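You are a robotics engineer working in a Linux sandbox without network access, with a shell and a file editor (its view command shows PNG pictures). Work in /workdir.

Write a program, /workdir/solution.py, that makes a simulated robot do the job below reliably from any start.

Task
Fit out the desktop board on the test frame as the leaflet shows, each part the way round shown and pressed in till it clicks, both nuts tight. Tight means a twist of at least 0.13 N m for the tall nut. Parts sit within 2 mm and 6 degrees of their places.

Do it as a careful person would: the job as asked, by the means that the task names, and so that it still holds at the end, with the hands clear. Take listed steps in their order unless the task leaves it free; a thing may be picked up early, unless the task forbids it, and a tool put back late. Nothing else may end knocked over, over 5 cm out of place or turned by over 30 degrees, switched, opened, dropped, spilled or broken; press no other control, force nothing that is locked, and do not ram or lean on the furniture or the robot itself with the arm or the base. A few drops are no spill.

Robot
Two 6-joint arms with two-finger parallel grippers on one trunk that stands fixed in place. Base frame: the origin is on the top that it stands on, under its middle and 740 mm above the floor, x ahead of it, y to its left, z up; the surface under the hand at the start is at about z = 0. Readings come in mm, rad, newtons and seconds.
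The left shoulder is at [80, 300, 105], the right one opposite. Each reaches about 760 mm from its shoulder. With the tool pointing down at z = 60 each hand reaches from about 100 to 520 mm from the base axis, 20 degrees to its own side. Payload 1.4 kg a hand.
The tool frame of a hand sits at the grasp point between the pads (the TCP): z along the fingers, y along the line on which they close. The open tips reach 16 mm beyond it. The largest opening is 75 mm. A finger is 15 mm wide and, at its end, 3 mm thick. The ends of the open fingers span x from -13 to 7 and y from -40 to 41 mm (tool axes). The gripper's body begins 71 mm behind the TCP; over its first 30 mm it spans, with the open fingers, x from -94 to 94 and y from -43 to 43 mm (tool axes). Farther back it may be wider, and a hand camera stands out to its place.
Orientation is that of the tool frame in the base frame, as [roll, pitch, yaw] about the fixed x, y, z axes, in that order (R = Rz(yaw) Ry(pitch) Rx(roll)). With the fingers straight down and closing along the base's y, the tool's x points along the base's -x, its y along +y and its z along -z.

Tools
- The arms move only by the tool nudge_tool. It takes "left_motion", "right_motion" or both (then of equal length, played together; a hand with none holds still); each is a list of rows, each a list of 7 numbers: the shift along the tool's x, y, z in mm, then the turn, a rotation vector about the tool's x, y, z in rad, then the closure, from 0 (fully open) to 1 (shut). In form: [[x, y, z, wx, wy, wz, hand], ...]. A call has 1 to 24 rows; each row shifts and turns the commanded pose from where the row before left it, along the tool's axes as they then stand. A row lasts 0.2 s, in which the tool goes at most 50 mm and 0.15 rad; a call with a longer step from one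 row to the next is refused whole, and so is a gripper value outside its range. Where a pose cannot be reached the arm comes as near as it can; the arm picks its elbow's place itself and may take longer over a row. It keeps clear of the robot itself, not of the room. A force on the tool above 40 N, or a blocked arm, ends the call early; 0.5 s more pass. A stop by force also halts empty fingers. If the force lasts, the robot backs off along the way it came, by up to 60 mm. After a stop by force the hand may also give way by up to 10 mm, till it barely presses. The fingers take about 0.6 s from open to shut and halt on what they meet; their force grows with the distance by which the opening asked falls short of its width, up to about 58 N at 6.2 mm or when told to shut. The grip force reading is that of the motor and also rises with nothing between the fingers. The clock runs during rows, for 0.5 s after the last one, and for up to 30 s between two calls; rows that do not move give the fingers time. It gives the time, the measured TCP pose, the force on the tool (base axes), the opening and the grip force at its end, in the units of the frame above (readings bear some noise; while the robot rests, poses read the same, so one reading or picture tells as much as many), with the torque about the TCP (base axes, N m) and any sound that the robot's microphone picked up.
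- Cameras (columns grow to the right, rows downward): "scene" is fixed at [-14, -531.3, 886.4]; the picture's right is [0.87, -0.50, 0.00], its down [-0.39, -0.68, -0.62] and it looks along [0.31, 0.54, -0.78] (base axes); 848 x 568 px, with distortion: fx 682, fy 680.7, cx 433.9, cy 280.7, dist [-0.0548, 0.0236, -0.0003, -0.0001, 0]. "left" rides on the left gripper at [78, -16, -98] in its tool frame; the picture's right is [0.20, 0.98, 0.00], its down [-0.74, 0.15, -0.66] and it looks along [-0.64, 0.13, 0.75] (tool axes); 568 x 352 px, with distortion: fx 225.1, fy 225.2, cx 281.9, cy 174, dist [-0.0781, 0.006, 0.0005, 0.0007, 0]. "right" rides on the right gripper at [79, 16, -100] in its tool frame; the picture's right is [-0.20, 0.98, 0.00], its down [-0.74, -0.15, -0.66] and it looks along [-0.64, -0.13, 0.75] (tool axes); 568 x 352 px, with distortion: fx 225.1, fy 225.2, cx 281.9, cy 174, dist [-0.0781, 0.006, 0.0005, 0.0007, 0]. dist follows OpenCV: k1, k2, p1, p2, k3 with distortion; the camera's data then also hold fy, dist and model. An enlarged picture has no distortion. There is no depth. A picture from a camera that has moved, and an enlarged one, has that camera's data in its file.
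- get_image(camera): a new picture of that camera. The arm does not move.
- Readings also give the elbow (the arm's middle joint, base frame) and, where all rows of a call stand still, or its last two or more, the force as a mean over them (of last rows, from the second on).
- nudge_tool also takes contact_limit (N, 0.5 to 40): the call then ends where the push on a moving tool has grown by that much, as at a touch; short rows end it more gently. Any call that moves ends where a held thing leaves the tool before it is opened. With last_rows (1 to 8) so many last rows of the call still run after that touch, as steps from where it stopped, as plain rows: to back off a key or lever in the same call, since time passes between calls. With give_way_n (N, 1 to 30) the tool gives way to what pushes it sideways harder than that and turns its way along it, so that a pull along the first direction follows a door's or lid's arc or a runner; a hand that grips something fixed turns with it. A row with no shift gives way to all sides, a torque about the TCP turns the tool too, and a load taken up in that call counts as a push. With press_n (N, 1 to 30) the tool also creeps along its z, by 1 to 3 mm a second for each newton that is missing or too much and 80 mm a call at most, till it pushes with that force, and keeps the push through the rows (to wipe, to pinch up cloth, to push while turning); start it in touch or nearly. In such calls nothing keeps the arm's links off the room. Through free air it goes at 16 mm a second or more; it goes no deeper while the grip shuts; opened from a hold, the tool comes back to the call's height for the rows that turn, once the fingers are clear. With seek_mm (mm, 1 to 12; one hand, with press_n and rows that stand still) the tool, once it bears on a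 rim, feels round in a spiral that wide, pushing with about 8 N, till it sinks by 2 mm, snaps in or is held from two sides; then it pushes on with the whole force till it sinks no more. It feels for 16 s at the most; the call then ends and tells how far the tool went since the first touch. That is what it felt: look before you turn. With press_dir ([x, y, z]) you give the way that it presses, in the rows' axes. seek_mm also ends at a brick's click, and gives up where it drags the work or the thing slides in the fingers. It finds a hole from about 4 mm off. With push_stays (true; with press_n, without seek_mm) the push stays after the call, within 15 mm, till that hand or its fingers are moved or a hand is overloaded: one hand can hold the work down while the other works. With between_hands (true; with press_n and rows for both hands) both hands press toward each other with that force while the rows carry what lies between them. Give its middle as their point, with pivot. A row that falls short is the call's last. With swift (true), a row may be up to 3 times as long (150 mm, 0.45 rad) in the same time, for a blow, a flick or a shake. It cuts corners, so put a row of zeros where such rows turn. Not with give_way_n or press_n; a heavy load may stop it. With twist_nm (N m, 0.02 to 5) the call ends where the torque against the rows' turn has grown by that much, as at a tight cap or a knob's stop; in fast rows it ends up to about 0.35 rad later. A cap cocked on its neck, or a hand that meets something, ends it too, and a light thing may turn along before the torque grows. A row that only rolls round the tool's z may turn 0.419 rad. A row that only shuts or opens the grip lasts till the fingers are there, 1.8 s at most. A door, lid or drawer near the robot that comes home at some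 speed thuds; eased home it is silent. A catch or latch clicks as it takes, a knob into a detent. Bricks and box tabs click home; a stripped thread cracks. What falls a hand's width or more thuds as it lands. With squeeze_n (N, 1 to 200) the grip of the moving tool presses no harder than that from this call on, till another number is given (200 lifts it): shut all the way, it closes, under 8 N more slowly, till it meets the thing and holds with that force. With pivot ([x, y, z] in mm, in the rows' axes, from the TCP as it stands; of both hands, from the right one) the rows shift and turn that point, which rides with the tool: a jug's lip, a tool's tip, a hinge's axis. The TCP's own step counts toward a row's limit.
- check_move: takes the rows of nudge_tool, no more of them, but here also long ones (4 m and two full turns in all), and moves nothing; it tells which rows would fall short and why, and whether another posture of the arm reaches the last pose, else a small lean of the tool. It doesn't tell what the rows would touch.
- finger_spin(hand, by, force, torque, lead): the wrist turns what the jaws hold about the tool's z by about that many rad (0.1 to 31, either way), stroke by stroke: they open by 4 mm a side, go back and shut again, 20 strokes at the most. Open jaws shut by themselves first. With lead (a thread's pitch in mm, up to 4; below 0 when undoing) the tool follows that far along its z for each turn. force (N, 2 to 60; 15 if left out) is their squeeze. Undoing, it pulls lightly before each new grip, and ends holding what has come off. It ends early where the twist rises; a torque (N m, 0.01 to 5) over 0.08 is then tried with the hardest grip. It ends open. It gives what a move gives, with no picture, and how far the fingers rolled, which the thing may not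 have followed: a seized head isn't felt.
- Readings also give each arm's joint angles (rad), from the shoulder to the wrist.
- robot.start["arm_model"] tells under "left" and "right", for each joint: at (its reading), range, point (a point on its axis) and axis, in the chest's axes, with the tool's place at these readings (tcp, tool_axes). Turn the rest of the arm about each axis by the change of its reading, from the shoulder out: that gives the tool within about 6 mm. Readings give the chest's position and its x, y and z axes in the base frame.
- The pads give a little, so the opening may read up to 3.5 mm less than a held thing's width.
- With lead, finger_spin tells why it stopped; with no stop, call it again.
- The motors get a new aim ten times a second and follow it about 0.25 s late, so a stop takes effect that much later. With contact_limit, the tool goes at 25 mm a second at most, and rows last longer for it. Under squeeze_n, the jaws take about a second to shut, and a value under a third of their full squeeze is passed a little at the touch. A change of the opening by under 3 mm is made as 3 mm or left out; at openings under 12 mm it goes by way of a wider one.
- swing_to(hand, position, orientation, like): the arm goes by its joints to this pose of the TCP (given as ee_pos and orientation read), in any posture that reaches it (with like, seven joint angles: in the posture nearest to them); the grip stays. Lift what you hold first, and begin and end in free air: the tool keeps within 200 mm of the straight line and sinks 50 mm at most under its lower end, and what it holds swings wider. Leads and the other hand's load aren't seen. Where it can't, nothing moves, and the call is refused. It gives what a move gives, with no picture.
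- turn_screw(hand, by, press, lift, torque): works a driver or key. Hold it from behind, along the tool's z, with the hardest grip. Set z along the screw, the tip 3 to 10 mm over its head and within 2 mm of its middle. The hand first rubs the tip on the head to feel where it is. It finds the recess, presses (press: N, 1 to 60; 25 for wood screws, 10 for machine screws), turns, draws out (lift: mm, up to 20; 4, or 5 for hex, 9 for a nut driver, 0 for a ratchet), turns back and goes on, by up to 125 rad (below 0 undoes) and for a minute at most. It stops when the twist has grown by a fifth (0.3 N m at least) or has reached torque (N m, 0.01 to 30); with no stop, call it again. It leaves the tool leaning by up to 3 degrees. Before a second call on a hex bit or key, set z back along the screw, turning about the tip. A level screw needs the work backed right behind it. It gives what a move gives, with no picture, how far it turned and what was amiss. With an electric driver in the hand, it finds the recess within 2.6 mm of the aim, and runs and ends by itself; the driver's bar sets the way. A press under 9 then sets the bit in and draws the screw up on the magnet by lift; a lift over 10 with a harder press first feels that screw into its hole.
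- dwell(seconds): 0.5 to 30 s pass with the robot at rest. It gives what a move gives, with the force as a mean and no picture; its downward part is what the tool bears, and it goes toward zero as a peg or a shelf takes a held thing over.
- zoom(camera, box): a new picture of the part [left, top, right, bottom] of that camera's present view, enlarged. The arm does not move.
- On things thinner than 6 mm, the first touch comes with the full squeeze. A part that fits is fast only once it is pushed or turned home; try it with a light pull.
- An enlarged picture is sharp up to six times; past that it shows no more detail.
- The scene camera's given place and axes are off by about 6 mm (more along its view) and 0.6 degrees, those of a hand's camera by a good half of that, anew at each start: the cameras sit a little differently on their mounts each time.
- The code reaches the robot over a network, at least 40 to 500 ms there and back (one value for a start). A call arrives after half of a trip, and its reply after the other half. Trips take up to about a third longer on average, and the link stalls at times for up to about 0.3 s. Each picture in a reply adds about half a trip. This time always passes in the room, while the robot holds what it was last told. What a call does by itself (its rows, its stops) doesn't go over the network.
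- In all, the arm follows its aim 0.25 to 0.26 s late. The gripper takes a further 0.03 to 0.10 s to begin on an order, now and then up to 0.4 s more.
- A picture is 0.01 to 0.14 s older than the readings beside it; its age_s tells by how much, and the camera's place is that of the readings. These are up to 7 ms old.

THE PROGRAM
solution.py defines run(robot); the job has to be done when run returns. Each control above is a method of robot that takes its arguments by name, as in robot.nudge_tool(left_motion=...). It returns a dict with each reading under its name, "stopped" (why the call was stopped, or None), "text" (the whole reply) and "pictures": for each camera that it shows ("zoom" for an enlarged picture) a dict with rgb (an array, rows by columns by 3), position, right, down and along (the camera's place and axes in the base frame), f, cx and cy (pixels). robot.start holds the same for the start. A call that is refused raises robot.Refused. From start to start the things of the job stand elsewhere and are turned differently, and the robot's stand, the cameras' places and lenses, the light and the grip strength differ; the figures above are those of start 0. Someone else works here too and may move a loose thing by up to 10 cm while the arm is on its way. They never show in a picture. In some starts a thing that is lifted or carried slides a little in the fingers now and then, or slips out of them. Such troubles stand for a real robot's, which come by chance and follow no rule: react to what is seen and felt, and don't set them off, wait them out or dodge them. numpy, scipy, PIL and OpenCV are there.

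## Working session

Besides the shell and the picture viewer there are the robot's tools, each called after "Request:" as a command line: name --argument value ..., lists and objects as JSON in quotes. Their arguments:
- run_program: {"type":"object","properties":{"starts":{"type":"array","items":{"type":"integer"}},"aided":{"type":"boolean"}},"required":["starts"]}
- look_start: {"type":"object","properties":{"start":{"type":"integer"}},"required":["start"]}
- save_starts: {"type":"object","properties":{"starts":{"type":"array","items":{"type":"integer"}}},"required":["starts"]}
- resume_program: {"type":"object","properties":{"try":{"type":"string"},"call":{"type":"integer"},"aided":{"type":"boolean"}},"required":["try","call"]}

Start 0 reads:
t: 0.0
left_ee_pos: [398.8, 297.4, 122.7]
left_orientation: [-3.136, 0.005, -3.14]
left_force: [-0.3, -0.1, 0.7]
left_ft_torque: [0.03, 0.0, 0.02]
left_opening: 74.9
left_gripper_force: 0.0
left_joint angles: [0.005, 0.429, 0.0, 1.309, 1.398, 1.566, 0.007]
left_elbow: [190.0, 298.9, 345.0]
right_ee_pos: [398.5, -297.2, 130.9]
right_orientation: [3.136, 0.005, 3.138]
right_force: [-0.1, -0.1, 0.6]
right_ft_torque: [-0.01, -0.01, -0.02]
right_opening: 74.9
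right_gripper_force: 0.1
right_joint angles: [0.005, 0.433, 0.0, 1.272, 1.433, 1.566, 0.009]
right_elbow: [191.0, -299.0, 344.9]
chest position: [0.0, -0.1, 105.0]
chest axes: [[1.0, 0.0, 0.0], [0.0, 1.0, 0.0], [0.0, 0.0, 1.0]]
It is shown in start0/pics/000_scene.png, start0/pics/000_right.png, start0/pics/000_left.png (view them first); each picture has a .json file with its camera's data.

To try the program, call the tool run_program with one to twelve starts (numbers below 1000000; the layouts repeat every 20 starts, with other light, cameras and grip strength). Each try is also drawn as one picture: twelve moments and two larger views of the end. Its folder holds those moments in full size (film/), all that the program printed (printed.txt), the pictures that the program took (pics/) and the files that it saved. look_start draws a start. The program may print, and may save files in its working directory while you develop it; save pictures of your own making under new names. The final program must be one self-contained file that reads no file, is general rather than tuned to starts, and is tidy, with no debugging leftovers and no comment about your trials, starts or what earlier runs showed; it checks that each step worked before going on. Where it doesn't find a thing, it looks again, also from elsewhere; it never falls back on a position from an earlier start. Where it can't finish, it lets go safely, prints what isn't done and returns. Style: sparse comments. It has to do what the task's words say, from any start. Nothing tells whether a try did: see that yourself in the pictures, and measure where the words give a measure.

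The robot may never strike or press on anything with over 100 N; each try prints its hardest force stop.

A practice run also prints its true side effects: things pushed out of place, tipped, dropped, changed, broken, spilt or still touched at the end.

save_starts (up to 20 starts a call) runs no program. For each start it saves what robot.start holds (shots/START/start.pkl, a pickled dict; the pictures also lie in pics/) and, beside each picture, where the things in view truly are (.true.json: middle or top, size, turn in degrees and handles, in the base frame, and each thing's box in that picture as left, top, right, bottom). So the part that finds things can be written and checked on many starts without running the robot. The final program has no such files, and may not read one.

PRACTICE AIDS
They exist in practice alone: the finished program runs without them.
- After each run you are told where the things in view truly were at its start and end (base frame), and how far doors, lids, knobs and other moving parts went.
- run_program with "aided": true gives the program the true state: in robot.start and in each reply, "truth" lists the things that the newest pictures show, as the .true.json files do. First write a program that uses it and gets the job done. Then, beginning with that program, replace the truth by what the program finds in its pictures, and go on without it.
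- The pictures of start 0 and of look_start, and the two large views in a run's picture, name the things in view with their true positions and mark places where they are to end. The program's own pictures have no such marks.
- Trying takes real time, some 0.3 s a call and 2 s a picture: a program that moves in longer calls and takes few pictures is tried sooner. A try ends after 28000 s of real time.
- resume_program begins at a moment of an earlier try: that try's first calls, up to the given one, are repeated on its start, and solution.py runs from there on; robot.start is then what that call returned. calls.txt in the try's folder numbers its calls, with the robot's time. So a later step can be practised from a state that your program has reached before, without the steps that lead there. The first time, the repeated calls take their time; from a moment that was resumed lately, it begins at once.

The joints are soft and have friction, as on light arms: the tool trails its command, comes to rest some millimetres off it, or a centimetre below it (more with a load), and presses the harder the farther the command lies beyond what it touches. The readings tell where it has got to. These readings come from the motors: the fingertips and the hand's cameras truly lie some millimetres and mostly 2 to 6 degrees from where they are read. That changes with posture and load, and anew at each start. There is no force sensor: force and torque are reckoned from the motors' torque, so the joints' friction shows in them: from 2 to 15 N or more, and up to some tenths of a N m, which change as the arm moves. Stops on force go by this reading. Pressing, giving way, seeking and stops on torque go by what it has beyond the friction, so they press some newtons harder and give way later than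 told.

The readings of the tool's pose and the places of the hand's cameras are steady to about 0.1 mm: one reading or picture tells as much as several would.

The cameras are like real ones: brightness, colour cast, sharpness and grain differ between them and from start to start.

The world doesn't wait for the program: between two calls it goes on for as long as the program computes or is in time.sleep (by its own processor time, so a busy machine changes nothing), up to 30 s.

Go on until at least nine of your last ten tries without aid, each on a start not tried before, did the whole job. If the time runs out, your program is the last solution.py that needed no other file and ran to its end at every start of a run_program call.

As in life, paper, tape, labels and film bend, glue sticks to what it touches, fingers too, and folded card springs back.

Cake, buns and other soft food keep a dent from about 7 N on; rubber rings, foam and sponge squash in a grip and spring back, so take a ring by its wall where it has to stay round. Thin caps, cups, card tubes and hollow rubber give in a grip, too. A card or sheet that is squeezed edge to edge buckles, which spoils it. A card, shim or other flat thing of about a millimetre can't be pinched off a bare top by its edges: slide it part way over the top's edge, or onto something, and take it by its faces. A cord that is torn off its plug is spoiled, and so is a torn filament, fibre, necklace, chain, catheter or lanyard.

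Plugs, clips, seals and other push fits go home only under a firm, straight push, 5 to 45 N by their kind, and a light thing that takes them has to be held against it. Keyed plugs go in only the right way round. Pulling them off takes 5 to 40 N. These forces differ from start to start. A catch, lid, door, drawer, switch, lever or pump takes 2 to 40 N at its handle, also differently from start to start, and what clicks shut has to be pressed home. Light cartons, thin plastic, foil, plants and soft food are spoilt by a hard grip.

```bash
cd /workdir; ls -laR . | head -50; nproc; free -g; python3 -c "import cv2, numpy, scipy; print(cv2.__version__, numpy.__version__, scipy.__version__)"
```

```text
.:
total 16
drwxr-xr-x  4 agent agent 4096 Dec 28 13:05 .
drwxr-xr-x 22 root  root  4096 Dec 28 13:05 ..
drwxr-xr-x  2 agent agent 4096 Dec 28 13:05 pics
drwxr-xr-x  3 agent agent 4096 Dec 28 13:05 start0

./pics:
total 8
drwxr-xr-x 2 agent agent 4096 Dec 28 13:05 .
drwxr-xr-x 4 agent agent 4096 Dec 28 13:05 ..

./start0:
total 12
drwxr-xr-x 3 agent agent 4096 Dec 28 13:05 .
drwxr-xr-x 4 agent agent 4096 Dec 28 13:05 ..
drwxr-xr-x 2 agent agent 4096 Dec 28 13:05 pics

./start0/pics:
total 1320
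drwxr-xr-x 2 agent agent   4096 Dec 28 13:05 .
drwxr-xr-x 3 agent agent   4096 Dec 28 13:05 ..
-rw-r--r-- 1 agent agent    272 Jan  1  1970 000_left.json
-rw-r--r-- 1 agent agent 332659 Jan  1  1970 000_left.png
-rw-r--r-- 1 agent agent    271 Jan  1  1970 000_right.json
-rw-r--r-- 1 agent agent 283104 Jan  1  1970 000_right.png
-rw-r--r-- 1 agent agent    276 Jan  1  1970 000_scene.json
-rw-r--r-- 1 agent agent 707589 Jan  1  1970 000_scene.png
2
               total        used        free      shared  buff/cache   available
Mem:               3           0           3           0           0           3
Swap:              0           0           0
4.12.0 2.3.5 1.16.1
```

View /workdir/start0/pics/000_scene.png

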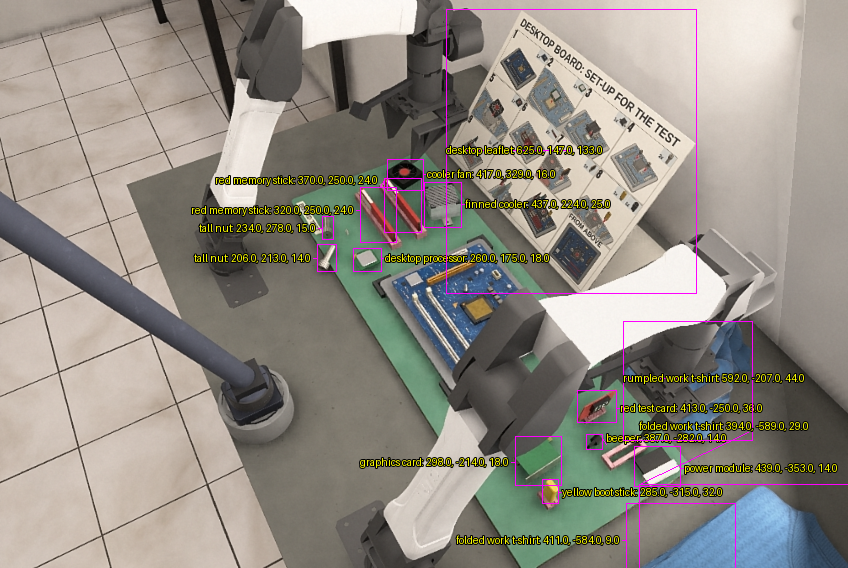

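View /workdir/start0/pics/000_right.png

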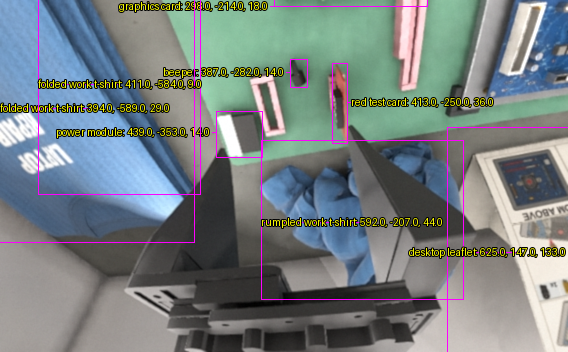

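View /workdir/start0/pics/000_left.png

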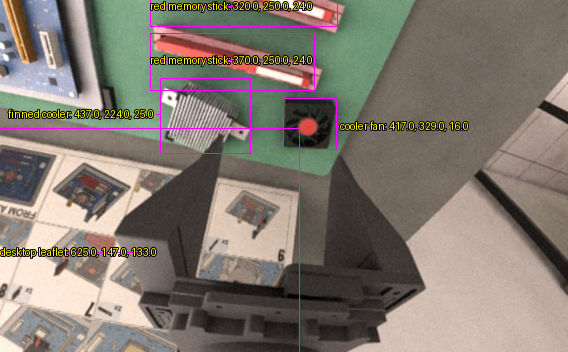

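Request:
save_starts --starts '[0,1,2,3,4,5,6,7,8,9,10,11,12,13,14,15,16,17,18,19]'

```text
shots/0: start.pkl, pics/000_scene.true.json, pics/000_right.true.json, pics/000_left.true.json
shots/1: start.pkl, pics/000_scene.true.json, pics/000_right.true.json, pics/000_left.true.json
shots/2: start.pkl, pics/000_scene.true.json, pics/000_right.true.json, pics/000_left.true.json
shots/3: start.pkl, pics/000_scene.true.json, pics/000_right.true.json, pics/000_left.true.json
shots/4: start.pkl, pics/000_scene.true.json, pics/000_right.true.json, pics/000_left.true.json
shots/5: start.pkl, pics/000_scene.true.json, pics/000_right.true.json, pics/000_left.true.json
shots/6: start.pkl, pics/000_scene.true.json, pics/000_right.true.json, pics/000_left.true.json
shots/7: start.pkl, pics/000_scene.true.json, pics/000_right.true.json, pics/000_left.true.json
shots/8: start.pkl, pics/000_scene.true.json, pics/000_right.true.json, pics/000_left.true.json
shots/9: start.pkl, pics/000_scene.true.json, pics/000_right.true.json, pics/000_left.true.json
shots/10: start.pkl, pics/000_scene.true.json, pics/000_right.true.json, pics/000_left.true.json
shots/11: start.pkl, pics/000_scene.true.json, pics/000_right.true.json, pics/000_left.true.json
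shots/12: start.pkl, pics/000_scene.true.json, pics/000_right.true.json, pics/000_left.true.json
shots/13: start.pkl, pics/000_scene.true.json, pics/000_right.true.json, pics/000_left.true.json
shots/14: start.pkl, pics/000_scene.true.json, pics/000_right.true.json, pics/000_left.true.json
shots/15: start.pkl, pics/000_scene.true.json, pics/000_right.true.json, pics/000_left.true.json
shots/16: start.pkl, pics/000_scene.true.json, pics/000_right.true.json, pics/000_left.true.json
shots/17: start.pkl, pics/000_scene.true.json, pics/000_right.true.json, pics/000_left.true.json
shots/18: start.pkl, pics/000_scene.true.json, pics/000_right.true.json, pics/000_left.true.json
shots/19: start.pkl, pics/000_scene.true.json, pics/000_right.true.json, pics/000_left.true.json
```

```bash
cd /workdir; cat start0/pics/*.json; ls -R shots | head -40
```

```text
{"position": [321.0, 282.4, 219.9], "right": [-0.2065, 0.9785, -0.0062], "down": [0.7357, 0.1594, 0.6582], "along": [0.6451, 0.1314, -0.7528], "f": 225.1, "cx": 281.9, "cy": 174.0, "fy": 225.2, "dist": [-0.0781, 0.006, 0.0005, 0.0007, 0], "model": "radial", "age_s": 0.02}{"position": [319.2, -281.5, 230.2], "right": [0.206, 0.9785, 0.006], "down": [0.7362, -0.159, 0.6578], "along": [0.6447, -0.1311, -0.7531], "f": 225.1, "cx": 281.9, "cy": 174.0, "fy": 225.2, "dist": [-0.0781, 0.006, 0.0005, 0.0007, 0], "model": "radial", "age_s": 0.021}{"position": [-14.0, -531.3, 886.4], "right": [0.8687, -0.4953, 0.0], "down": [-0.3873, -0.6793, -0.6234], "along": [0.3088, 0.5416, -0.7819], "f": 682.0, "cx": 433.9, "cy": 280.7, "fy": 680.7, "dist": [-0.0548, 0.0236, -0.0003, -0.0001, 0], "model": "radial", "age_s": 0.097}shots:
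0
1
10
11
12
13
14
15
16
17
18
19
2
3
4
5
6
7
8
9

shots/0:
pics
start.pkl

shots/0/pics:
000_left.json
000_left.png
000_left.true.json
000_right.json
000_right.png
000_right.true.json
000_scene.json
000_scene.png
000_scene.true.json

shots/1:
pics
start.pkl
```

```bash
cd /workdir; cat shots/0/pics/000_scene.true.json; echo; python3 -c "
import pickle
s=pickle.load(open('shots/0/start.pkl','rb'))
for k,v in s.items():
    if k=='pictures':
        for c,p in v.items(): print(c,{a:(b if a!='rgb' else b.shape) for a,b in p.items()})
    else: print(k,':',v)
"
```

```text
{"time_s": 0.0, "things": [{"name": "desktop processor", "centre": [260.0, 175.0, 18.0], "size": [38.0, 38.0, 4.0], "yaw": -90.0, "tilt": 0, "foot_top_z": [16.0, 20.0], "box": [353, 248, 381, 271]}, {"name": "finned cooler", "centre": [437.0, 224.0, 25.0], "size": [94.0, 54.0, 34.0], "yaw": -105.0, "tilt": 0, "foot_top_z": [8.0, 42.0], "box": [424, 182, 461, 227]}, {"name": "tall nut", "centre": [234.0, 278.0, 15.0], "size": [17.0, 17.0, 44.0], "yaw": 146.0, "tilt": 85, "foot_top_z": [2.0, 28.0], "box": [322, 216, 333, 239]}, {"name": "tall nut", "centre": [206.0, 213.0, 14.0], "size": [17.0, 17.0, 44.0], "yaw": 144.0, "tilt": 105, "foot_top_z": [-3.0, 31.0], "box": [317, 244, 336, 271]}, {"name": "cooler fan", "centre": [417.0, 329.0, 16.0], "size": [50.0, 50.0, 15.0], "yaw": 103.0, "tilt": 0, "foot_top_z": [8.0, 23.0], "box": [387, 159, 423, 190]}, {"name": "red memory stick", "centre": [370.0, 250.0, 24.0], "size": [133.0, 7.0, 32.0], "yaw": -90.0, "tilt": 0, "foot_top_z": [8.0, 40.0], "box": [384, 178, 421, 232]}, {"name": "red memory stick", "centre": [320.0, 250.0, 24.0], "size": [133.0, 7.0, 32.0], "yaw": -90.0, "tilt": 0, "foot_top_z": [8.0, 40.0], "box": [360, 187, 396, 242]}, {"name": "graphics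 card", "centre": [298.0, -214.0, 18.0], "size": [17.0, 141.0, 68.0], "yaw": -90.0, "tilt": 90, "foot_top_z": [2.0, 33.0], "box": [515, 436, 561, 485]}, {"name": "red test card", "centre": [413.0, -250.0, 36.0], "size": [8.0, 56.0, 56.0], "yaw": -90.0, "tilt": 4, "foot_top_z": [8.0, 64.0], "box": [577, 390, 616, 422]}, {"name": "power module", "centre": [439.0, -353.0, 14.0], "size": [11.0, 52.0, 38.0], "yaw": -85.0, "tilt": 90, "foot_top_z": [8.0, 19.0], "box": [634, 446, 680, 486]}, {"name": "beeper", "centre": [387.0, -282.0, 14.0], "size": [12.0, 12.0, 23.0], "yaw": -78.0, "tilt": 90, "foot_top_z": [7.0, 21.0], "box": [586, 434, 602, 449]}, {"name": "yellow boot stick", "centre": [285.0, -315.0, 32.0], "size": [18.0, 9.0, 48.0], "yaw": -90.0, "tilt": 0, "foot_top_z": [8.0, 56.0], "box": [542, 479, 558, 503]}, {"name": "rumpled work t-shirt", "centre": [592.0, -207.0, 44.0], "corners": [[502.0, -136.0, 3.0], [527.0, -355.0, 7.0], [677.0, -308.0, 2.0], [655.0, -132.0, 61.0]], "top_z": 144.0, "own_corners": [[498.0, -215.0, 3.0], [602.0, -189.0, 2.0], [511.0, -336.0, 12.0], [523.0, -148.0, 1.0]], "lies_open": 0.12, "neck": [702.0, -239.0, 5.0], "box": [623, 321, 752, 440]}, {"name": "desktop leaflet", "centre": [625.0, 147.0, 133.0], "size": [420.0, 193.0, 265.0], "yaw": -89.0, "tilt": 0, "foot_top_z": [0.0, 265.0], "box": [446, 9, 696, 293]}, {"name": "folded work t-shirt", "centre": [394.0, -589.0, 29.0], "size": [286.0, 372.0, 20.0], "yaw": -89.0, "tilt": 0, "foot_top_z": [20.0, 39.0], "box": [639, 484, 858, 577]}, {"name": "folded work t-shirt", "centre": [411.0, -584.0, 9.0], "size": [286.0, 372.0, 20.0], "yaw": -91.0, "tilt": 0, "foot_top_z": [-4.0, 22.0], "box": [626, 503, 735, 577]}]}
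stopped : None
text : t: 0.0
left_ee_pos: [398.8, 297.4, 122.7]
left_orientation: [-3.136, 0.005, -3.14]
left_force: [-0.3, -0.1, 0.7]
left_ft_torque: [0.03, 0.0, 0.02]
left_opening: 74.9
left_gripper_force: 0.0
left_joint angles: [0.005, 0.429, 0.0, 1.309, 1.398, 1.566, 0.007]
left_elbow: [190.0, 298.9, 345.0]
right_ee_pos: [398.5, -297.2, 130.9]
right_orientation: [3.136, 0.005, 3.138]
right_force: [-0.1, -0.1, 0.6]
right_ft_torque: [-0.01, -0.01, -0.02]
right_opening: 74.9
right_gripper_force: 0.1
right_joint angles: [0.005, 0.433, 0.0, 1.272, 1.433, 1.566, 0.009]
right_elbow: [191.0, -299.0, 344.9]
chest position: [0.0, -0.1, 105.0]
chest axes: [[1.0, 0.0, 0.0], [0.0, 1.0, 0.0], [0.0, 0.0, 1.0]]
t : 0.0
left_ee_pos : [398.8, 297.4, 122.7]
left_orientation : [-3.136, 0.005, -3.14]
left_force : [-0.3, -0.1, 0.7]
left_ft_torque : [0.03, 0.0, 0.02]
left_opening : 74.9
left_gripper_force : 0.0
left_joint angles : [0.005, 0.429, 0.0, 1.309, 1.398, 1.566, 0.007]
left_elbow : [190.0, 298.9, 345.0]
right_ee_pos : [398.5, -297.2, 130.9]
right_orientation : [3.136, 0.005, 3.138]
right_force : [-0.1, -0.1, 0.6]
right_ft_torque : [-0.01, -0.01, -0.02]
right_opening : 74.9
right_gripper_force : 0.1
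right_joint angles : [0.005, 0.433, 0.0, 1.272, 1.433, 1.566, 0.009]
right_elbow : [191.0, -299.0, 344.9]
chest position : [0.0, -0.1, 105.0]
chest axes : [[1.0, 0.0, 0.0], [0.0, 1.0, 0.0], [0.0, 0.0, 1.0]]
scene {'position': array([ -14. , -531.3,  886.4]), 'right': array([ 0.8687, -0.4953,  0.    ]), 'down': array([-0.3873, -0.6793, -0.6234]), 'along': array([ 0.3088,  0.5416, -0.7819]), 'f': 682.0, 'cx': 433.9, 'cy': 280.7, 'fy': 680.7, 'dist': array([-0.0548,  0.0236, -0.0003, -0.0001,  0.    ]), 'model': 'radial', 'age_s': 0.097, 'rgb': (568, 848, 3)}
right {'position': array([ 319.2, -281.5,  230.2]), 'right': array([0.206 , 0.9785, 0.006 ]), 'down': array([ 0.7362, -0.159 ,  0.6578]), 'along': array([ 0.6447, -0.1311, -0.7531]), 'f': 225.1, 'cx': 281.9, 'cy': 174.0, 'fy': 225.2, 'dist': array([-0.0781,  0.006 ,  0.0005,  0.0007,  0.    ]), 'model': 'radial', 'age_s': 0.021, 'rgb': (352, 568, 3)}
left {'position': array([321. , 282.4, 219.9]), 'right': array([-0.2065,  0.9785, -0.0062]), 'down': array([0.7357, 0.1594, 0.6582]), 'along': array([ 0.6451,  0.1314, -0.7528]), 'f': 225.1, 'cx': 281.9, 'cy': 174.0, 'fy': 225.2, 'dist': array([-0.0781,  0.006 ,  0.0005,  0.0007,  0.    ]), 'model': 'radial', 'age_s': 0.02, 'rgb': (352, 568, 3)}
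arm_model : {'left': {'at': [0.00471, 0.4297, 0.00017, 1.30865, 1.39783, 1.56539, 0.00716], 'range': [[-2.58309, 3.01942], [-1.53589, 2.05949], [0.0, 0.0], [0.03491, 3.05433], [-1.53589, 1.53589], [0.03491, 3.10669], [-2.05949, 2.05949]], 'point': [[60.0, 300.0, -40.9], [80.0, 299.9, 0.0], [80.0, 299.9, 0.0], [190.0, 299.4, 240.0], [441.5, 298.2, 258.4], [481.4, 298.0, 184.6], [442.1, 298.0, 149.1]], 'axis': [[0.0, 0.0, -1.0], [0.0046, 1.0, 0.0], [0.0, 0.0, 0.0], [0.0046, 1.0, 0.0], [0.0046, 1.0, 0.0], [1.0, -0.0046, 0.0054], [-0.0054, 0.0054, 1.0]], 'slides': [False, False, False, False, False, False, False], 'tcp': [398.8, 297.2, 17.8], 'tool_axes': [[-1.0, -0.0026, -0.0053], [-0.0025, 1.0, -0.0055], [0.0054, -0.0054, -1.0]]}, 'right': {'at': [0.00471, 0.43214, 0.0, 1.27252, 1.43222, 1.56521, 0.0089], 'range': [[-2.58309, 3.01942], [-1.53589, 2.05949], [0.0, 0.0], [0.03491, 3.05433], [-1.53589, 1.53589], [0.03491, 3.10669], [-2.05949, 2.05949]], 'point': [[60.0, -300.0, -40.9], [80.0, -299.9, 0.0], [80.0, -299.9, 0.0], [190.6, -299.4, 239.8], [441.4, -298.2, 266.5], [481.2, -298.0, 192.7], [441.9, -298.0, 157.2]], 'axis': [[0.0, 0.0, 1.0], [-0.0048, 1.0, 0.0], [0.0, 0.0, 0.0], [-0.0048, 1.0, 0.0], [-0.0048, 1.0, 0.0], [-1.0, -0.0048, -0.0048], [0.0047, 0.0055, -1.0]], 'slides': [False, False, False, False, False, False, False], 'tcp': [398.5, -297.1, 26.0], 'tool_axes': [[-1.0, 0.0041, -0.0047], [0.0041, 1.0, 0.0055], [0.0047, 0.0055, -1.0]]}}
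```

```bash
cd /workdir; python3 -c "
import cv2, numpy as np
for g in range(5):
    ims=[cv2.imread(f'shots/{i}/pics/000_scene.png') for i in range(g*4,g*4+4)]
    cv2.imwrite(f'/tmp/m{g}.png',np.vstack([np.hstack(ims[:2]),np.hstack(ims[2:])]))
"
```

```text
(no output)
```

View /tmp/m0.png

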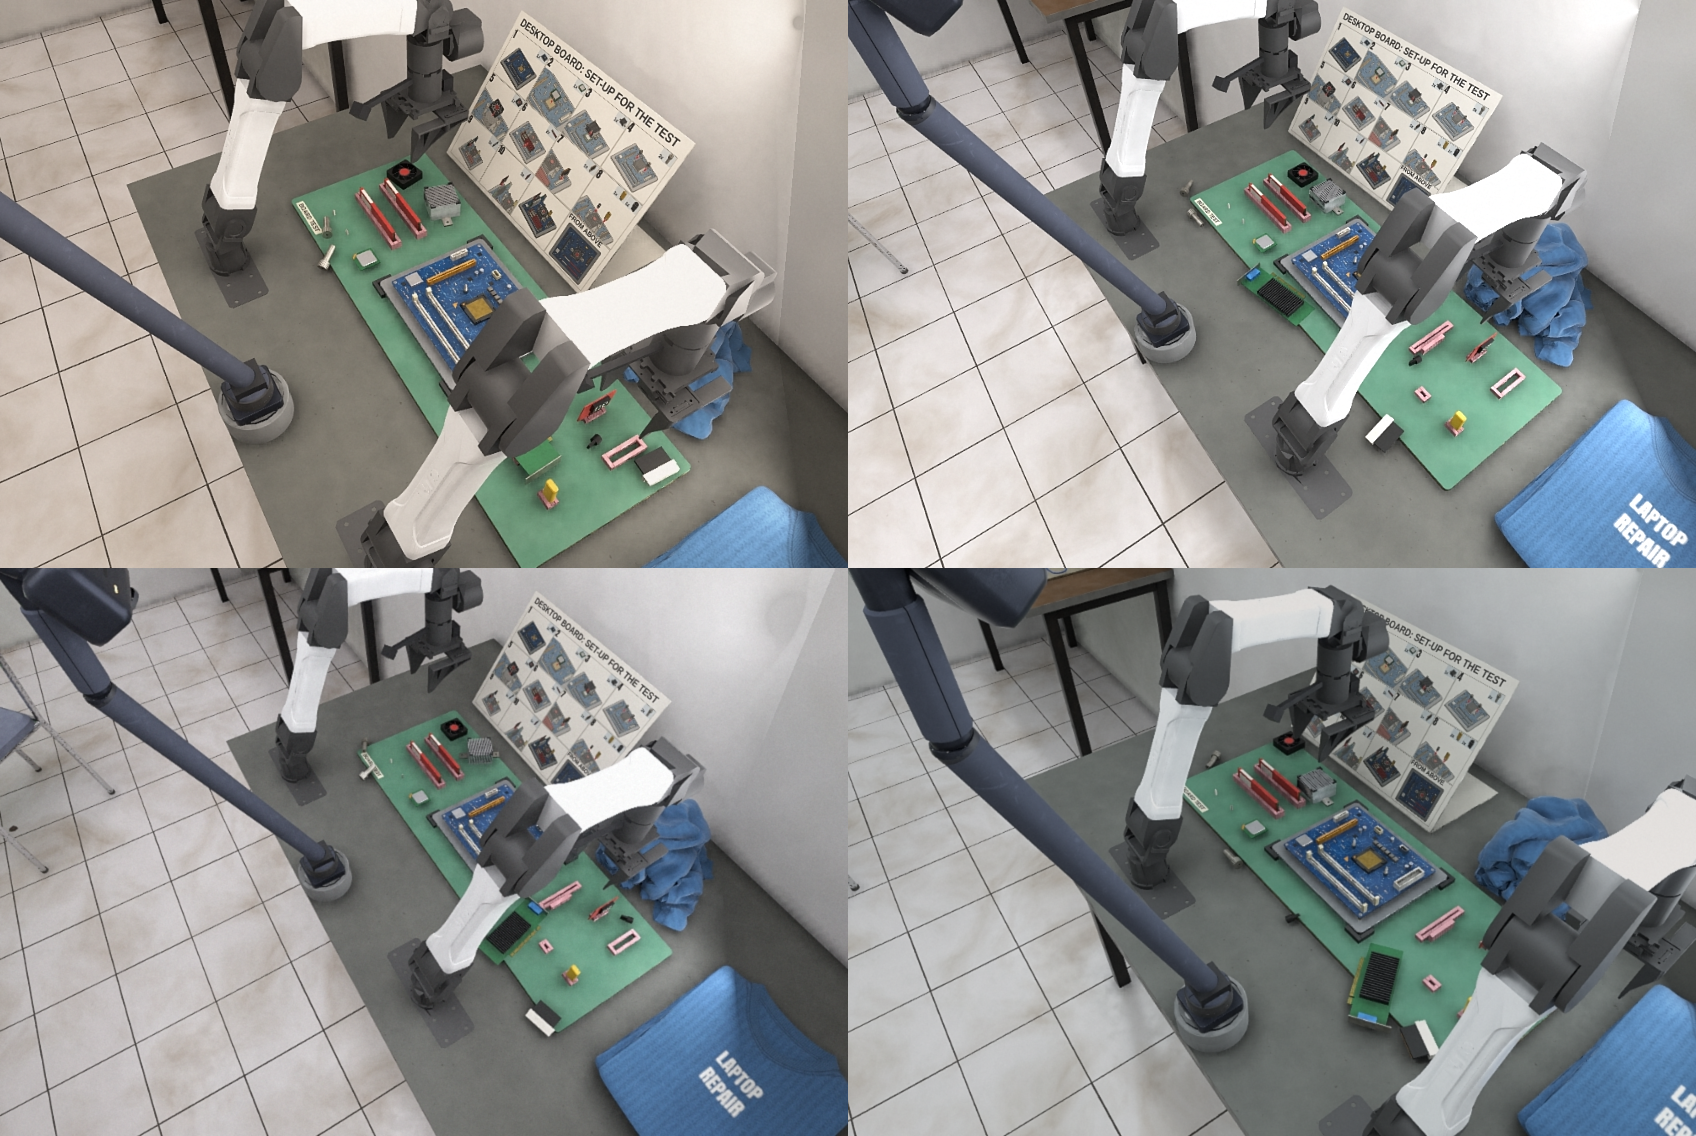

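View /tmp/m1.png

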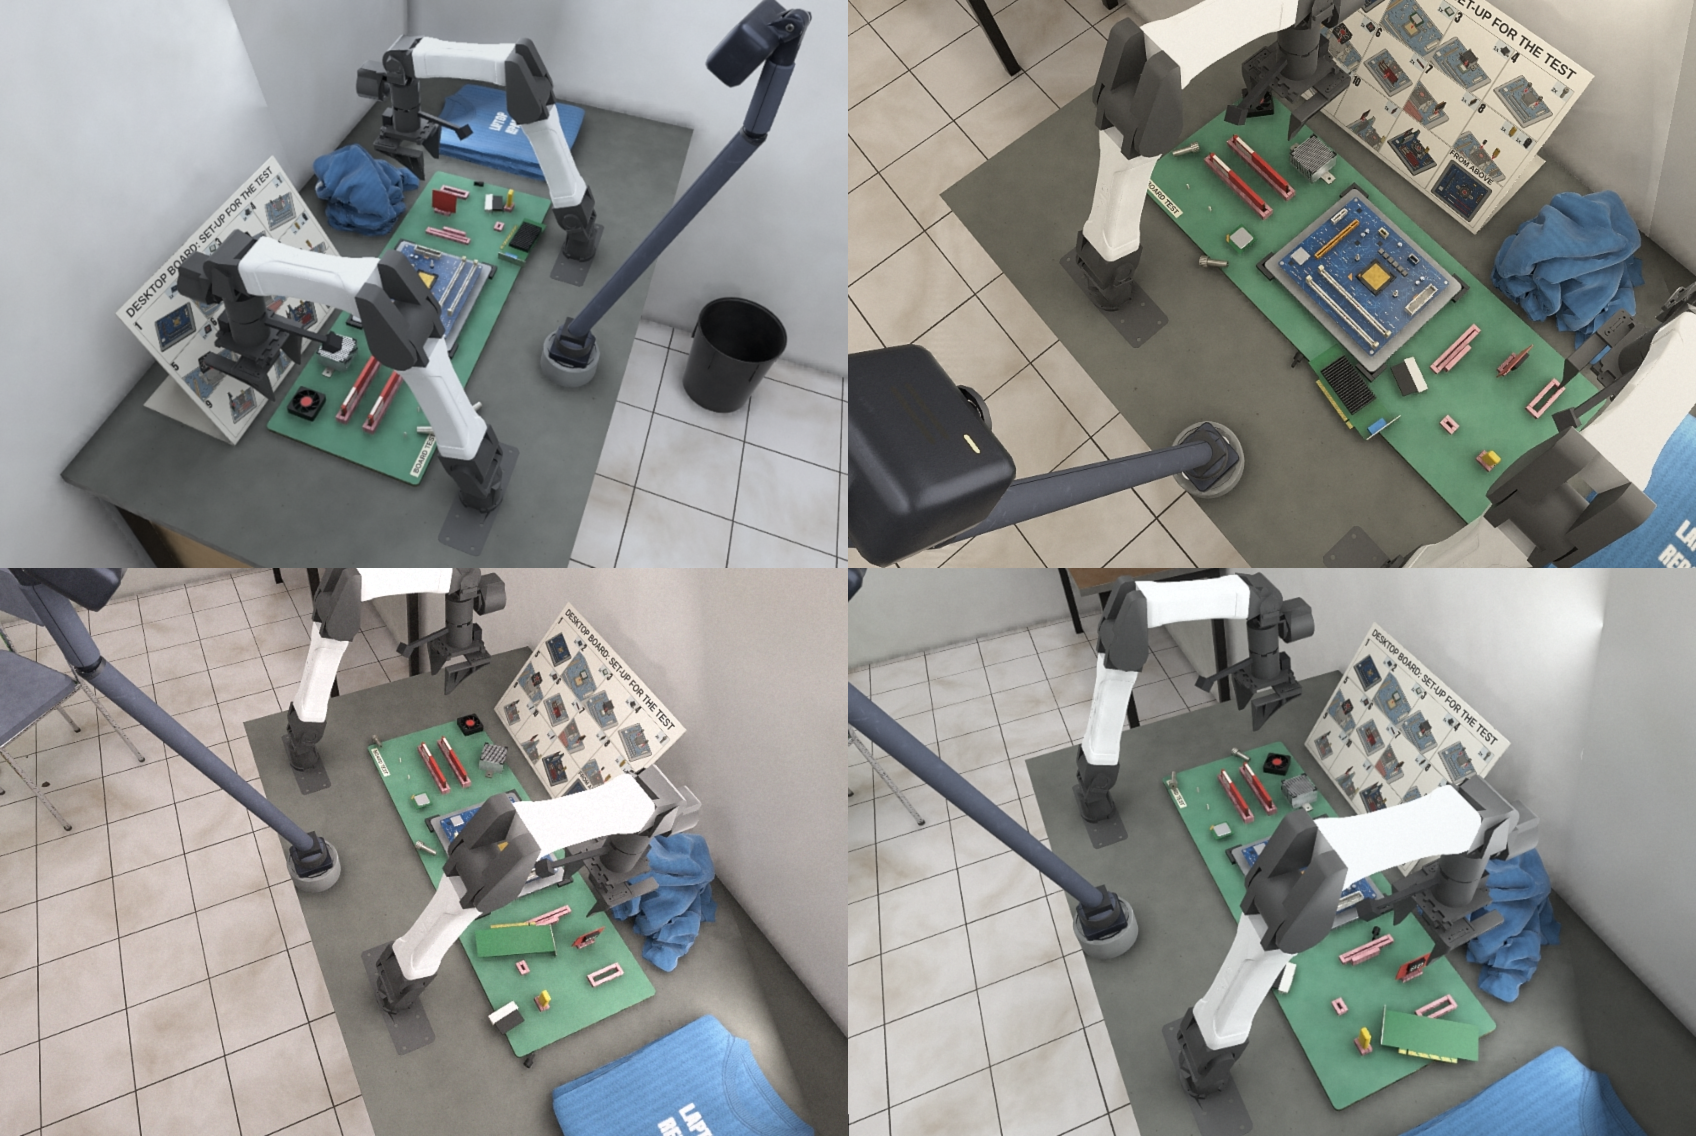

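```bash
cd /workdir; python3 -c "
import json,collections
D=collections.defaultdict(list)
for i in range(20):
    seen={}
    for c in ['scene','left','right']:
        t=json.load(open(f'shots/{i}/pics/000_{c}.true.json'))
        for th in t['things']:
            seen[(th['name'],tuple(th['centre']))]=th
    for (n,c),th in seen.items():
        D[n].append((i,th))
for n,l in D.items():
    print(n,len(l))
    if 'shirt' in n: continue
    for i,th in l: print('  ',i,[int(v) for v in th['centre']],int(th.get('yaw')),th.get('tilt'),[int(v) for v in th.get('foot_top_z')], {k:v for k,v in th.items() if k not in ('name','centre','size','yaw','tilt','foot_top_z','box')} or '')
"
```

```text
desktop processor 19
   0 [260, 175, 18] -90 0 [16, 20] 
   1 [260, 75, 18] -90 0 [16, 20] 
   2 [260, 75, 18] -90 0 [16, 20] 
   3 [260, 275, 18] -90 0 [16, 20] 
   5 [260, 225, 18] -90 0 [16, 20] 
   6 [260, 75, 18] -90 0 [16, 20] 
   7 [260, 125, 18] -90 0 [16, 20] 
   8 [260, 75, 18] -90 0 [16, 20] 
   9 [260, 75, 18] -90 0 [16, 20] 
   10 [260, 175, 18] -90 0 [16, 20] 
   11 [260, 75, 18] -90 0 [16, 20] 
   12 [260, 125, 18] -90 0 [16, 20] 
   13 [260, 75, 18] -90 0 [16, 20] 
   14 [260, 75, 18] -90 0 [16, 20] 
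   15 [260, 175, 18] -90 0 [16, 20] 
   16 [210, 125, 18] -90 0 [16, 20] 
   17 [210, 125, 18] -90 0 [16, 20] 
   18 [260, 175, 18] -90 0 [16, 20] 
   19 [260, 175, 18] -90 0 [16, 20] 
finned cooler 20
   0 [437, 224, 25] -105 0 [8, 42] 
   1 [440, 100, 25] -90 0 [8, 42] 
   2 [448, 117, 25] 152 0 [8, 42] 
   3 [420, 296, 25] 87 0 [8, 42] 
   4 [390, 150, 25] -90 0 [8, 42] 
   5 [440, 250, 25] -90 0 [8, 42] 
   6 [456, 120, 25] 51 0 [8, 42] 
   7 [440, 150, 25] -90 0 [8, 42] 
   8 [440, 100, 25] -90 0 [8, 42] 
   9 [440, 100, 25] -90 0 [8, 42] 
   10 [440, 200, 25] -90 0 [8, 42] 
   11 [440, 100, 25] -90 0 [8, 42] 
   12 [457, 133, 25] 85 0 [8, 42] 
   13 [440, 100, 25] -90 0 [8, 42] 
   14 [440, 100, 25] -90 0 [8, 42] 
   15 [445, 233, 25] 169 0 [8, 42] 
   16 [390, 150, 25] -90 0 [8, 42] 
   17 [408, 119, 25] 178 0 [8, 42] 
   18 [440, 200, 25] -90 0 [8, 42] 
   19 [455, 207, 25] -173 0 [8, 42] 
tall nut 39
   0 [234, 278, 15] 146 85 [2, 28] 
   0 [206, 213, 14] 144 105 [-3, 31] 
   1 [220, 311, 7] -54 85 [-6, 20] 
   1 [188, 219, 7] 172 85 [-6, 20] 
   2 [229, 280, 13] 157 103 [-3, 29] 
   2 [199, 205, 12] -168 100 [0, 25] 
   3 [312, 501, 7] -47 85 [-6, 20] 
   3 [192, 244, 7] 166 85 [-6, 20] 
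   4 [127, 165, 7] 141 85 [-6, 20] 
   4 [174, 231, 15] 96 85 [2, 28] 
   5 [302, 409, 15] 76 85 [2, 28] 
   5 [204, 223, 13] 131 102 [0, 26] 
   6 [223, -44, 15] -129 85 [2, 28] 
   6 [232, 277, 14] 91 106 [0, 28] 
   7 [224, 305, 15] -8 85 [2, 28] 
   7 [383, 314, 15] 15 85 [2, 28] 
   8 [219, -18, 15] 106 85 [2, 28] 
   8 [301, 297, 7] 118 85 [-6, 20] 
   9 [354, 289, 12] 90 70 [-3, 28] 
   9 [202, 150, 12] -136 70 [-3, 28] 
   10 [187, 194, 7] -30 85 [-6, 20] 
   10 [212, 47, 13] -101 90 [2, 24] 
   11 [202, -54, 12] 168 70 [-6, 30] 
   11 [237, 299, 7] 56 85 [-6, 20] 
   12 [210, -27, 15] 178 85 [2, 28] 
   12 [231, 307, 15] 143 85 [2, 28] 
   13 [220, 242, 15] 178 85 [2, 28] 
   13 [365, 290, 11] 158 98 [-2, 24] 
   14 [246, 188, 15] -107 85 [2, 28] 
   14 [453, 277, 14] 50 78 [1, 27] 
   15 [237, 286, 15] -121 85 [2, 28] 
   15 [283, 405, 7] 34 85 [-6, 20] 
   16 [150, 325, 12] 155 70 [-3, 28] 
   17 [165, 254, 15] -172 85 [2, 28] 
   17 [358, 320, 15] 127 82 [3, 27] 
   18 [215, 354, 15] 157 81 [3, 27] 
   18 [217, 40, 15] -154 85 [2, 28] 
   19 [275, 396, 7] -45 85 [-6, 20] 
   19 [330, 386, 12] 67 100 [0, 24] 
cooler fan 20
   0 [417, 329, 16] 103 0 [8, 23] 
   1 [444, 190, 16] -177 0 [8, 23] 
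   2 [440, 215, 16] -90 0 [8, 23] 
   3 [467, 447, 16] 92 0 [8, 23] 
   4 [390, 265, 16] -90 0 [8, 23] 
   5 [454, 400, 16] -124 0 [8, 23] 
   6 [457, 246, 16] -180 0 [8, 23] 
   7 [440, 253, 16] 139 0 [8, 23] 
   8 [440, 215, 16] -90 0 [8, 23] 
   9 [440, 215, 16] -90 0 [8, 23] 
   10 [440, 315, 16] -90 0 [8, 23] 
   11 [419, 194, 16] 66 0 [8, 23] 
   12 [460, 288, 16] -169 0 [8, 23] 
   13 [452, 248, 16] -23 0 [8, 23] 
   14 [440, 215, 16] -90 0 [8, 23] 
   15 [464, 337, 16] -55 0 [8, 23] 
   16 [381, 298, 16] 97 0 [8, 23] 
   17 [423, 242, 16] 163 0 [8, 23] 
   18 [416, 323, 16] -7 0 [8, 23] 
   19 [440, 315, 16] -90 0 [8, 23] 
red memory stick 40
   0 [370, 250, 24] -90 0 [8, 40] 
   0 [320, 250, 24] -90 0 [8, 40] 
   1 [370, 150, 24] -90 0 [8, 40] 
   1 [320, 150, 24] -90 0 [8, 40] 
   2 [370, 150, 24] -90 0 [8, 40] 
   2 [320, 150, 24] -90 0 [8, 40] 
   3 [370, 350, 24] -90 0 [8, 40] 
   3 [320, 350, 24] -90 0 [8, 40] 
   4 [320, 200, 24] -90 0 [8, 40] 
   4 [270, 200, 24] -90 0 [8, 40] 
   5 [370, 300, 24] -90 0 [8, 40] 
   5 [320, 300, 24] -90 0 [8, 40] 
   6 [370, 150, 24] -90 0 [8, 40] 
   6 [320, 150, 24] -90 0 [8, 40] 
   7 [370, 200, 24] -90 0 [8, 40] 
   7 [320, 200, 24] -90 0 [8, 40] 
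   8 [370, 150, 24] -90 0 [8, 40] 
   8 [320, 150, 24] -90 0 [8, 40] 
   9 [370, 150, 24] -90 0 [8, 40] 
   9 [320, 150, 24] -90 0 [8, 40] 
   10 [370, 250, 24] -90 0 [8, 40] 
   10 [320, 250, 24] -90 0 [8, 40] 
   11 [370, 150, 24] -90 0 [8, 40] 
   11 [320, 150, 24] -90 0 [8, 40] 
   12 [370, 200, 24] -90 0 [8, 40] 
   12 [320, 200, 24] -90 0 [8, 40] 
   13 [370, 150, 24] -90 0 [8, 40] 
   13 [320, 150, 24] -90 0 [8, 40] 
   14 [370, 150, 24] -90 0 [8, 40] 
   14 [320, 150, 24] -90 0 [8, 40] 
   15 [370, 250, 24] -90 0 [8, 40] 
   15 [320, 250, 24] -90 0 [8, 40] 
   16 [320, 200, 24] -90 0 [8, 40] 
   16 [270, 200, 24] -90 0 [8, 40] 
   17 [320, 200, 24] -90 0 [8, 40] 
   17 [270, 200, 24] -90 0 [8, 40] 
   18 [370, 250, 24] -90 0 [8, 40] 
   18 [320, 250, 24] -90 0 [8, 40] 
   19 [370, 250, 24] -90 0 [8, 40] 
   19 [320, 250, 24] -90 0 [8, 40] 
graphics card 20
   0 [298, -214, 18] -90 90 [2, 33] 
   1 [209, -41, 16] -80 90 [7, 25] 
   2 [252, -286, 16] -179 90 [7, 25] 
   3 [221, -97, 15] -85 90 [7, 24] 
   4 [174, -274, 16] -96 90 [7, 25] 
   5 [217, -65, 16] 82 90 [7, 25] 
   6 [294, -296, 15] 1 91 [3, 26] 
   7 [379, -398, 17] 71 81 [0, 35] 
   8 [258, -304, 18] 2 85 [5, 31] 
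   9 [235, -325, 15] -58 90 [7, 24] 
   10 [240, -200, 16] -180 90 [6, 25] 
   11 [413, -330, 19] -73 76 [0, 39] 
   12 [196, -344, 15] -177 99 [0, 29] 
   13 [208, -377, 16] 95 90 [7, 25] 
   14 [204, -189, 16] 177 81 [-1, 33] 
   15 [208, -310, 15] 180 88 [4, 27] 
   16 [219, -221, 14] 159 90 [3, 25] 
   17 [260, -325, 18] 72 99 [1, 35] 
   18 [201, -307, 15] 180 83 [-1, 31] 
   19 [278, -173, 20] -69 74 [-1, 41] 
red test card 20
   0 [413, -250, 36] -90 4 [8, 64] 
   1 [413, -350, 36] -90 4 [8, 64] 
   2 [413, -350, 36] -90 4 [8, 64] 
   3 [413, -150, 36] -90 4 [8, 64] 
   4 [363, -300, 36] -90 4 [8, 64] 
   5 [413, -200, 36] -90 4 [8, 64] 
   6 [413, -350, 36] -90 4 [8, 64] 
   7 [413, -300, 36] -90 5 [7, 64] 
   8 [413, -350, 36] -90 4 [8, 64] 
   9 [413, -350, 36] -90 4 [8, 64] 
   10 [413, -250, 36] -90 4 [8, 64] 
   11 [425, -382, 14] -90 74 [1, 28] 
   12 [413, -300, 36] -90 4 [8, 64] 
   13 [413, -350, 36] -90 4 [8, 64] 
   14 [413, -350, 36] -90 4 [8, 64] 
   15 [413, -250, 36] -90 4 [8, 64] 
   16 [363, -300, 36] -90 4 [8, 64] 
   17 [363, -300, 36] -90 4 [8, 64] 
   18 [413, -250, 36] -90 4 [8, 64] 
   19 [413, -250, 36] -90 4 [8, 64] 
power module 19
   0 [439, -353, 14] -85 90 [8, 19] 
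   1 [190, -359, 11] -180 89 [0, 21] 
   2 [202, -447, 13] 180 69 [-1, 27] 
   3 [205, -200, 14] 173 90 [8, 19] 
   4 [270, -361, 14] 18 90 [8, 19] 
   5 [292, -108, 14] -18 90 [8, 19] 
   6 [217, -415, 14] 148 90 [8, 19] 
   7 [225, -209, 14] 51 90 [8, 19] 
   8 [199, -345, 13] -180 88 [5, 21] 
   9 [371, -386, 14] -72 90 [8, 19] 
   10 [329, -279, 14] -144 90 [8, 19] 
   11 [206, -445, 14] 168 90 [8, 19] 
   13 [281, -294, 14] 133 90 [8, 19] 
   14 [230, -392, 14] 145 90 [8, 19] 
   15 [428, -377, 14] -87 90 [8, 19] 
   16 [321, -335, 14] 89 90 [8, 19] 
   17 [348, -410, 14] 79 90 [8, 19] 
   18 [224, -172, 14] -163 90 [8, 19] 
   19 [453, -301, 27] -118 0 [8, 46] 
beeper 19
   0 [387, -282, 14] -78 90 [7, 21] 
   1 [317, -293, 14] 85 90 [7, 21] 
   2 [452, -382, 14] 36 90 [7, 21] 
   3 [197, 75, 10] -149 113 [-2, 23] 
   4 [325, -414, 14] -78 90 [7, 21] 
   5 [191, 24, 6] -165 90 [0, 12] 
   6 [223, -491, 6] 28 90 [0, 12] 
   7 [403, -206, 14] -48 90 [7, 21] 
   8 [186, -108, 12] 178 180 [0, 23] 
   9 [473, -446, 14] 17 90 [7, 21] 
   10 [231, -299, 14] 70 90 [7, 21] 
   11 [335, -391, 14] -52 90 [7, 21] 
   12 [194, -55, 10] 157 109 [-2, 21] 
   13 [339, -452, 14] 77 90 [7, 21] 
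   14 [180, -49, 6] -151 90 [-1, 13] 
   15 [271, -144, 14] 52 90 [7, 21] 
   16 [144, -21, 6] -60 90 [0, 12] 
   17 [175, -207, 14] 1 90 [7, 21] 
   18 [467, -186, 14] 41 90 [7, 21] 
yellow boot stick 20
   0 [285, -315, 32] -90 0 [8, 56] 
   1 [285, -415, 32] -90 0 [8, 56] 
   2 [285, -415, 32] -90 0 [8, 56] 
   3 [285, -215, 32] -90 0 [8, 56] 
   4 [235, -365, 32] -90 0 [8, 56] 
   5 [285, -265, 32] -90 0 [8, 56] 
   6 [285, -415, 32] -90 0 [8, 56] 
   7 [285, -365, 32] -90 0 [8, 56] 
   8 [285, -415, 32] -90 0 [8, 56] 
   9 [285, -415, 32] -90 0 [8, 56] 
   10 [285, -315, 32] -90 0 [8, 56] 
   11 [285, -415, 32] -90 0 [8, 56] 
   12 [285, -365, 32] -90 0 [8, 56] 
   13 [285, -415, 32] -90 0 [8, 56] 
   14 [285, -415, 32] -90 0 [8, 56] 
   15 [285, -315, 32] -90 0 [8, 56] 
   16 [235, -365, 32] -90 0 [8, 56] 
   17 [235, -365, 32] -90 0 [8, 56] 
   18 [285, -315, 32] -90 0 [8, 56] 
   19 [285, -315, 32] -90 0 [8, 56] 
rumpled work t-shirt 19
desktop leaflet 20
   0 [625, 147, 133] -89 0 [0, 265] 
   1 [625, 140, 133] -87 0 [0, 265] 
   2 [631, 71, 133] -91 0 [0, 265] 
   3 [614, 296, 133] -90 0 [0, 265] 
   4 [554, 165, 133] -92 0 [0, 265] 
   5 [627, 196, 133] -87 0 [0, 265] 
   6 [632, 71, 133] -92 0 [0, 265] 
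   7 [621, 86, 133] -91 0 [0, 265] 
   8 [620, 44, 133] -88 0 [0, 265] 
   9 [601, 49, 133] -90 0 [0, 265] 
   10 [617, 194, 133] -87 0 [0, 265] 
   11 [623, 29, 133] -87 0 [0, 265] 
   12 [609, 86, 133] -91 0 [0, 265] 
   13 [618, 43, 133] -92 0 [0, 265] 
   14 [626, 84, 133] -90 0 [0, 265] 
   15 [627, 117, 133] -92 0 [0, 265] 
   16 [575, 193, 133] -87 0 [0, 265] 
   17 [573, 160, 133] -88 0 [0, 265] 
   18 [627, 162, 133] -91 0 [0, 265] 
   19 [636, 221, 133] -90 0 [0, 265] 
folded work t-shirt 17
test frame 15
   1 [355, -100, 29] -90 0 [8, 50] 
   2 [355, -100, 29] -90 0 [8, 50] 
   3 [355, 100, 29] -90 0 [8, 50] 
   4 [305, -50, 29] -90 0 [8, 50] 
   6 [355, -100, 29] -90 0 [8, 50] 
   7 [355, -50, 29] -90 0 [8, 50] 
   8 [355, -100, 29] -90 0 [8, 50] 
   9 [355, -100, 29] -90 0 [8, 50] 
   11 [355, -100, 29] -90 0 [8, 50] 
   12 [355, -50, 29] -90 0 [8, 50] 
   13 [355, -100, 29] -90 0 [8, 50] 
   14 [355, -100, 29] -90 0 [8, 50] 
   16 [305, -50, 29] -90 0 [8, 50] 
   17 [305, -50, 29] -90 0 [8, 50] 
   19 [355, 0, 29] -90 0 [8, 50] 
green work board 13
   1 [345, -100, 11] -90 0 [0, 22] 
   2 [345, -100, 11] -90 0 [0, 22] 
   4 [295, -50, 11] -90 0 [0, 22] 
   6 [345, -100, 11] -90 0 [0, 22] 
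   7 [345, -50, 11] -90 0 [0, 22] 
   8 [345, -100, 11] -90 0 [0, 22] 
   9 [345, -100, 11] -90 0 [0, 22] 
   11 [345, -100, 11] -90 0 [0, 22] 
   12 [345, -50, 11] -90 0 [0, 22] 
   13 [345, -100, 11] -90 0 [0, 22] 
   14 [345, -100, 11] -90 0 [0, 22] 
   16 [295, -50, 11] -90 0 [0, 22] 
   17 [295, -50, 11] -90 0 [0, 22] 
```

```bash
cd /workdir; cat > solution.py <<'EOF'
import numpy as np
def run(robot):
    boxes=[[446,5,700,295],[470,30,560,110],[520,55,610,135],[555,90,645,170],[600,115,690,195],
           [460,75,550,155],[495,100,585,180],[530,135,620,215],[565,160,655,240],
           [445,110,535,190],[475,150,565,230],[510,175,600,255],[535,205,625,295],
           [370,230,520,350],[340,150,470,280],[280,190,390,290],[500,380,700,520]]
    for b in boxes:
        r=robot.zoom(camera="scene",box=b)
        p=r["pictures"]["zoom"]
        print(b,p["rgb"].shape,{k:v for k,v in p.items() if k!="rgb"})
    print(r["text"])
EOF
```

```text
(no output)
```

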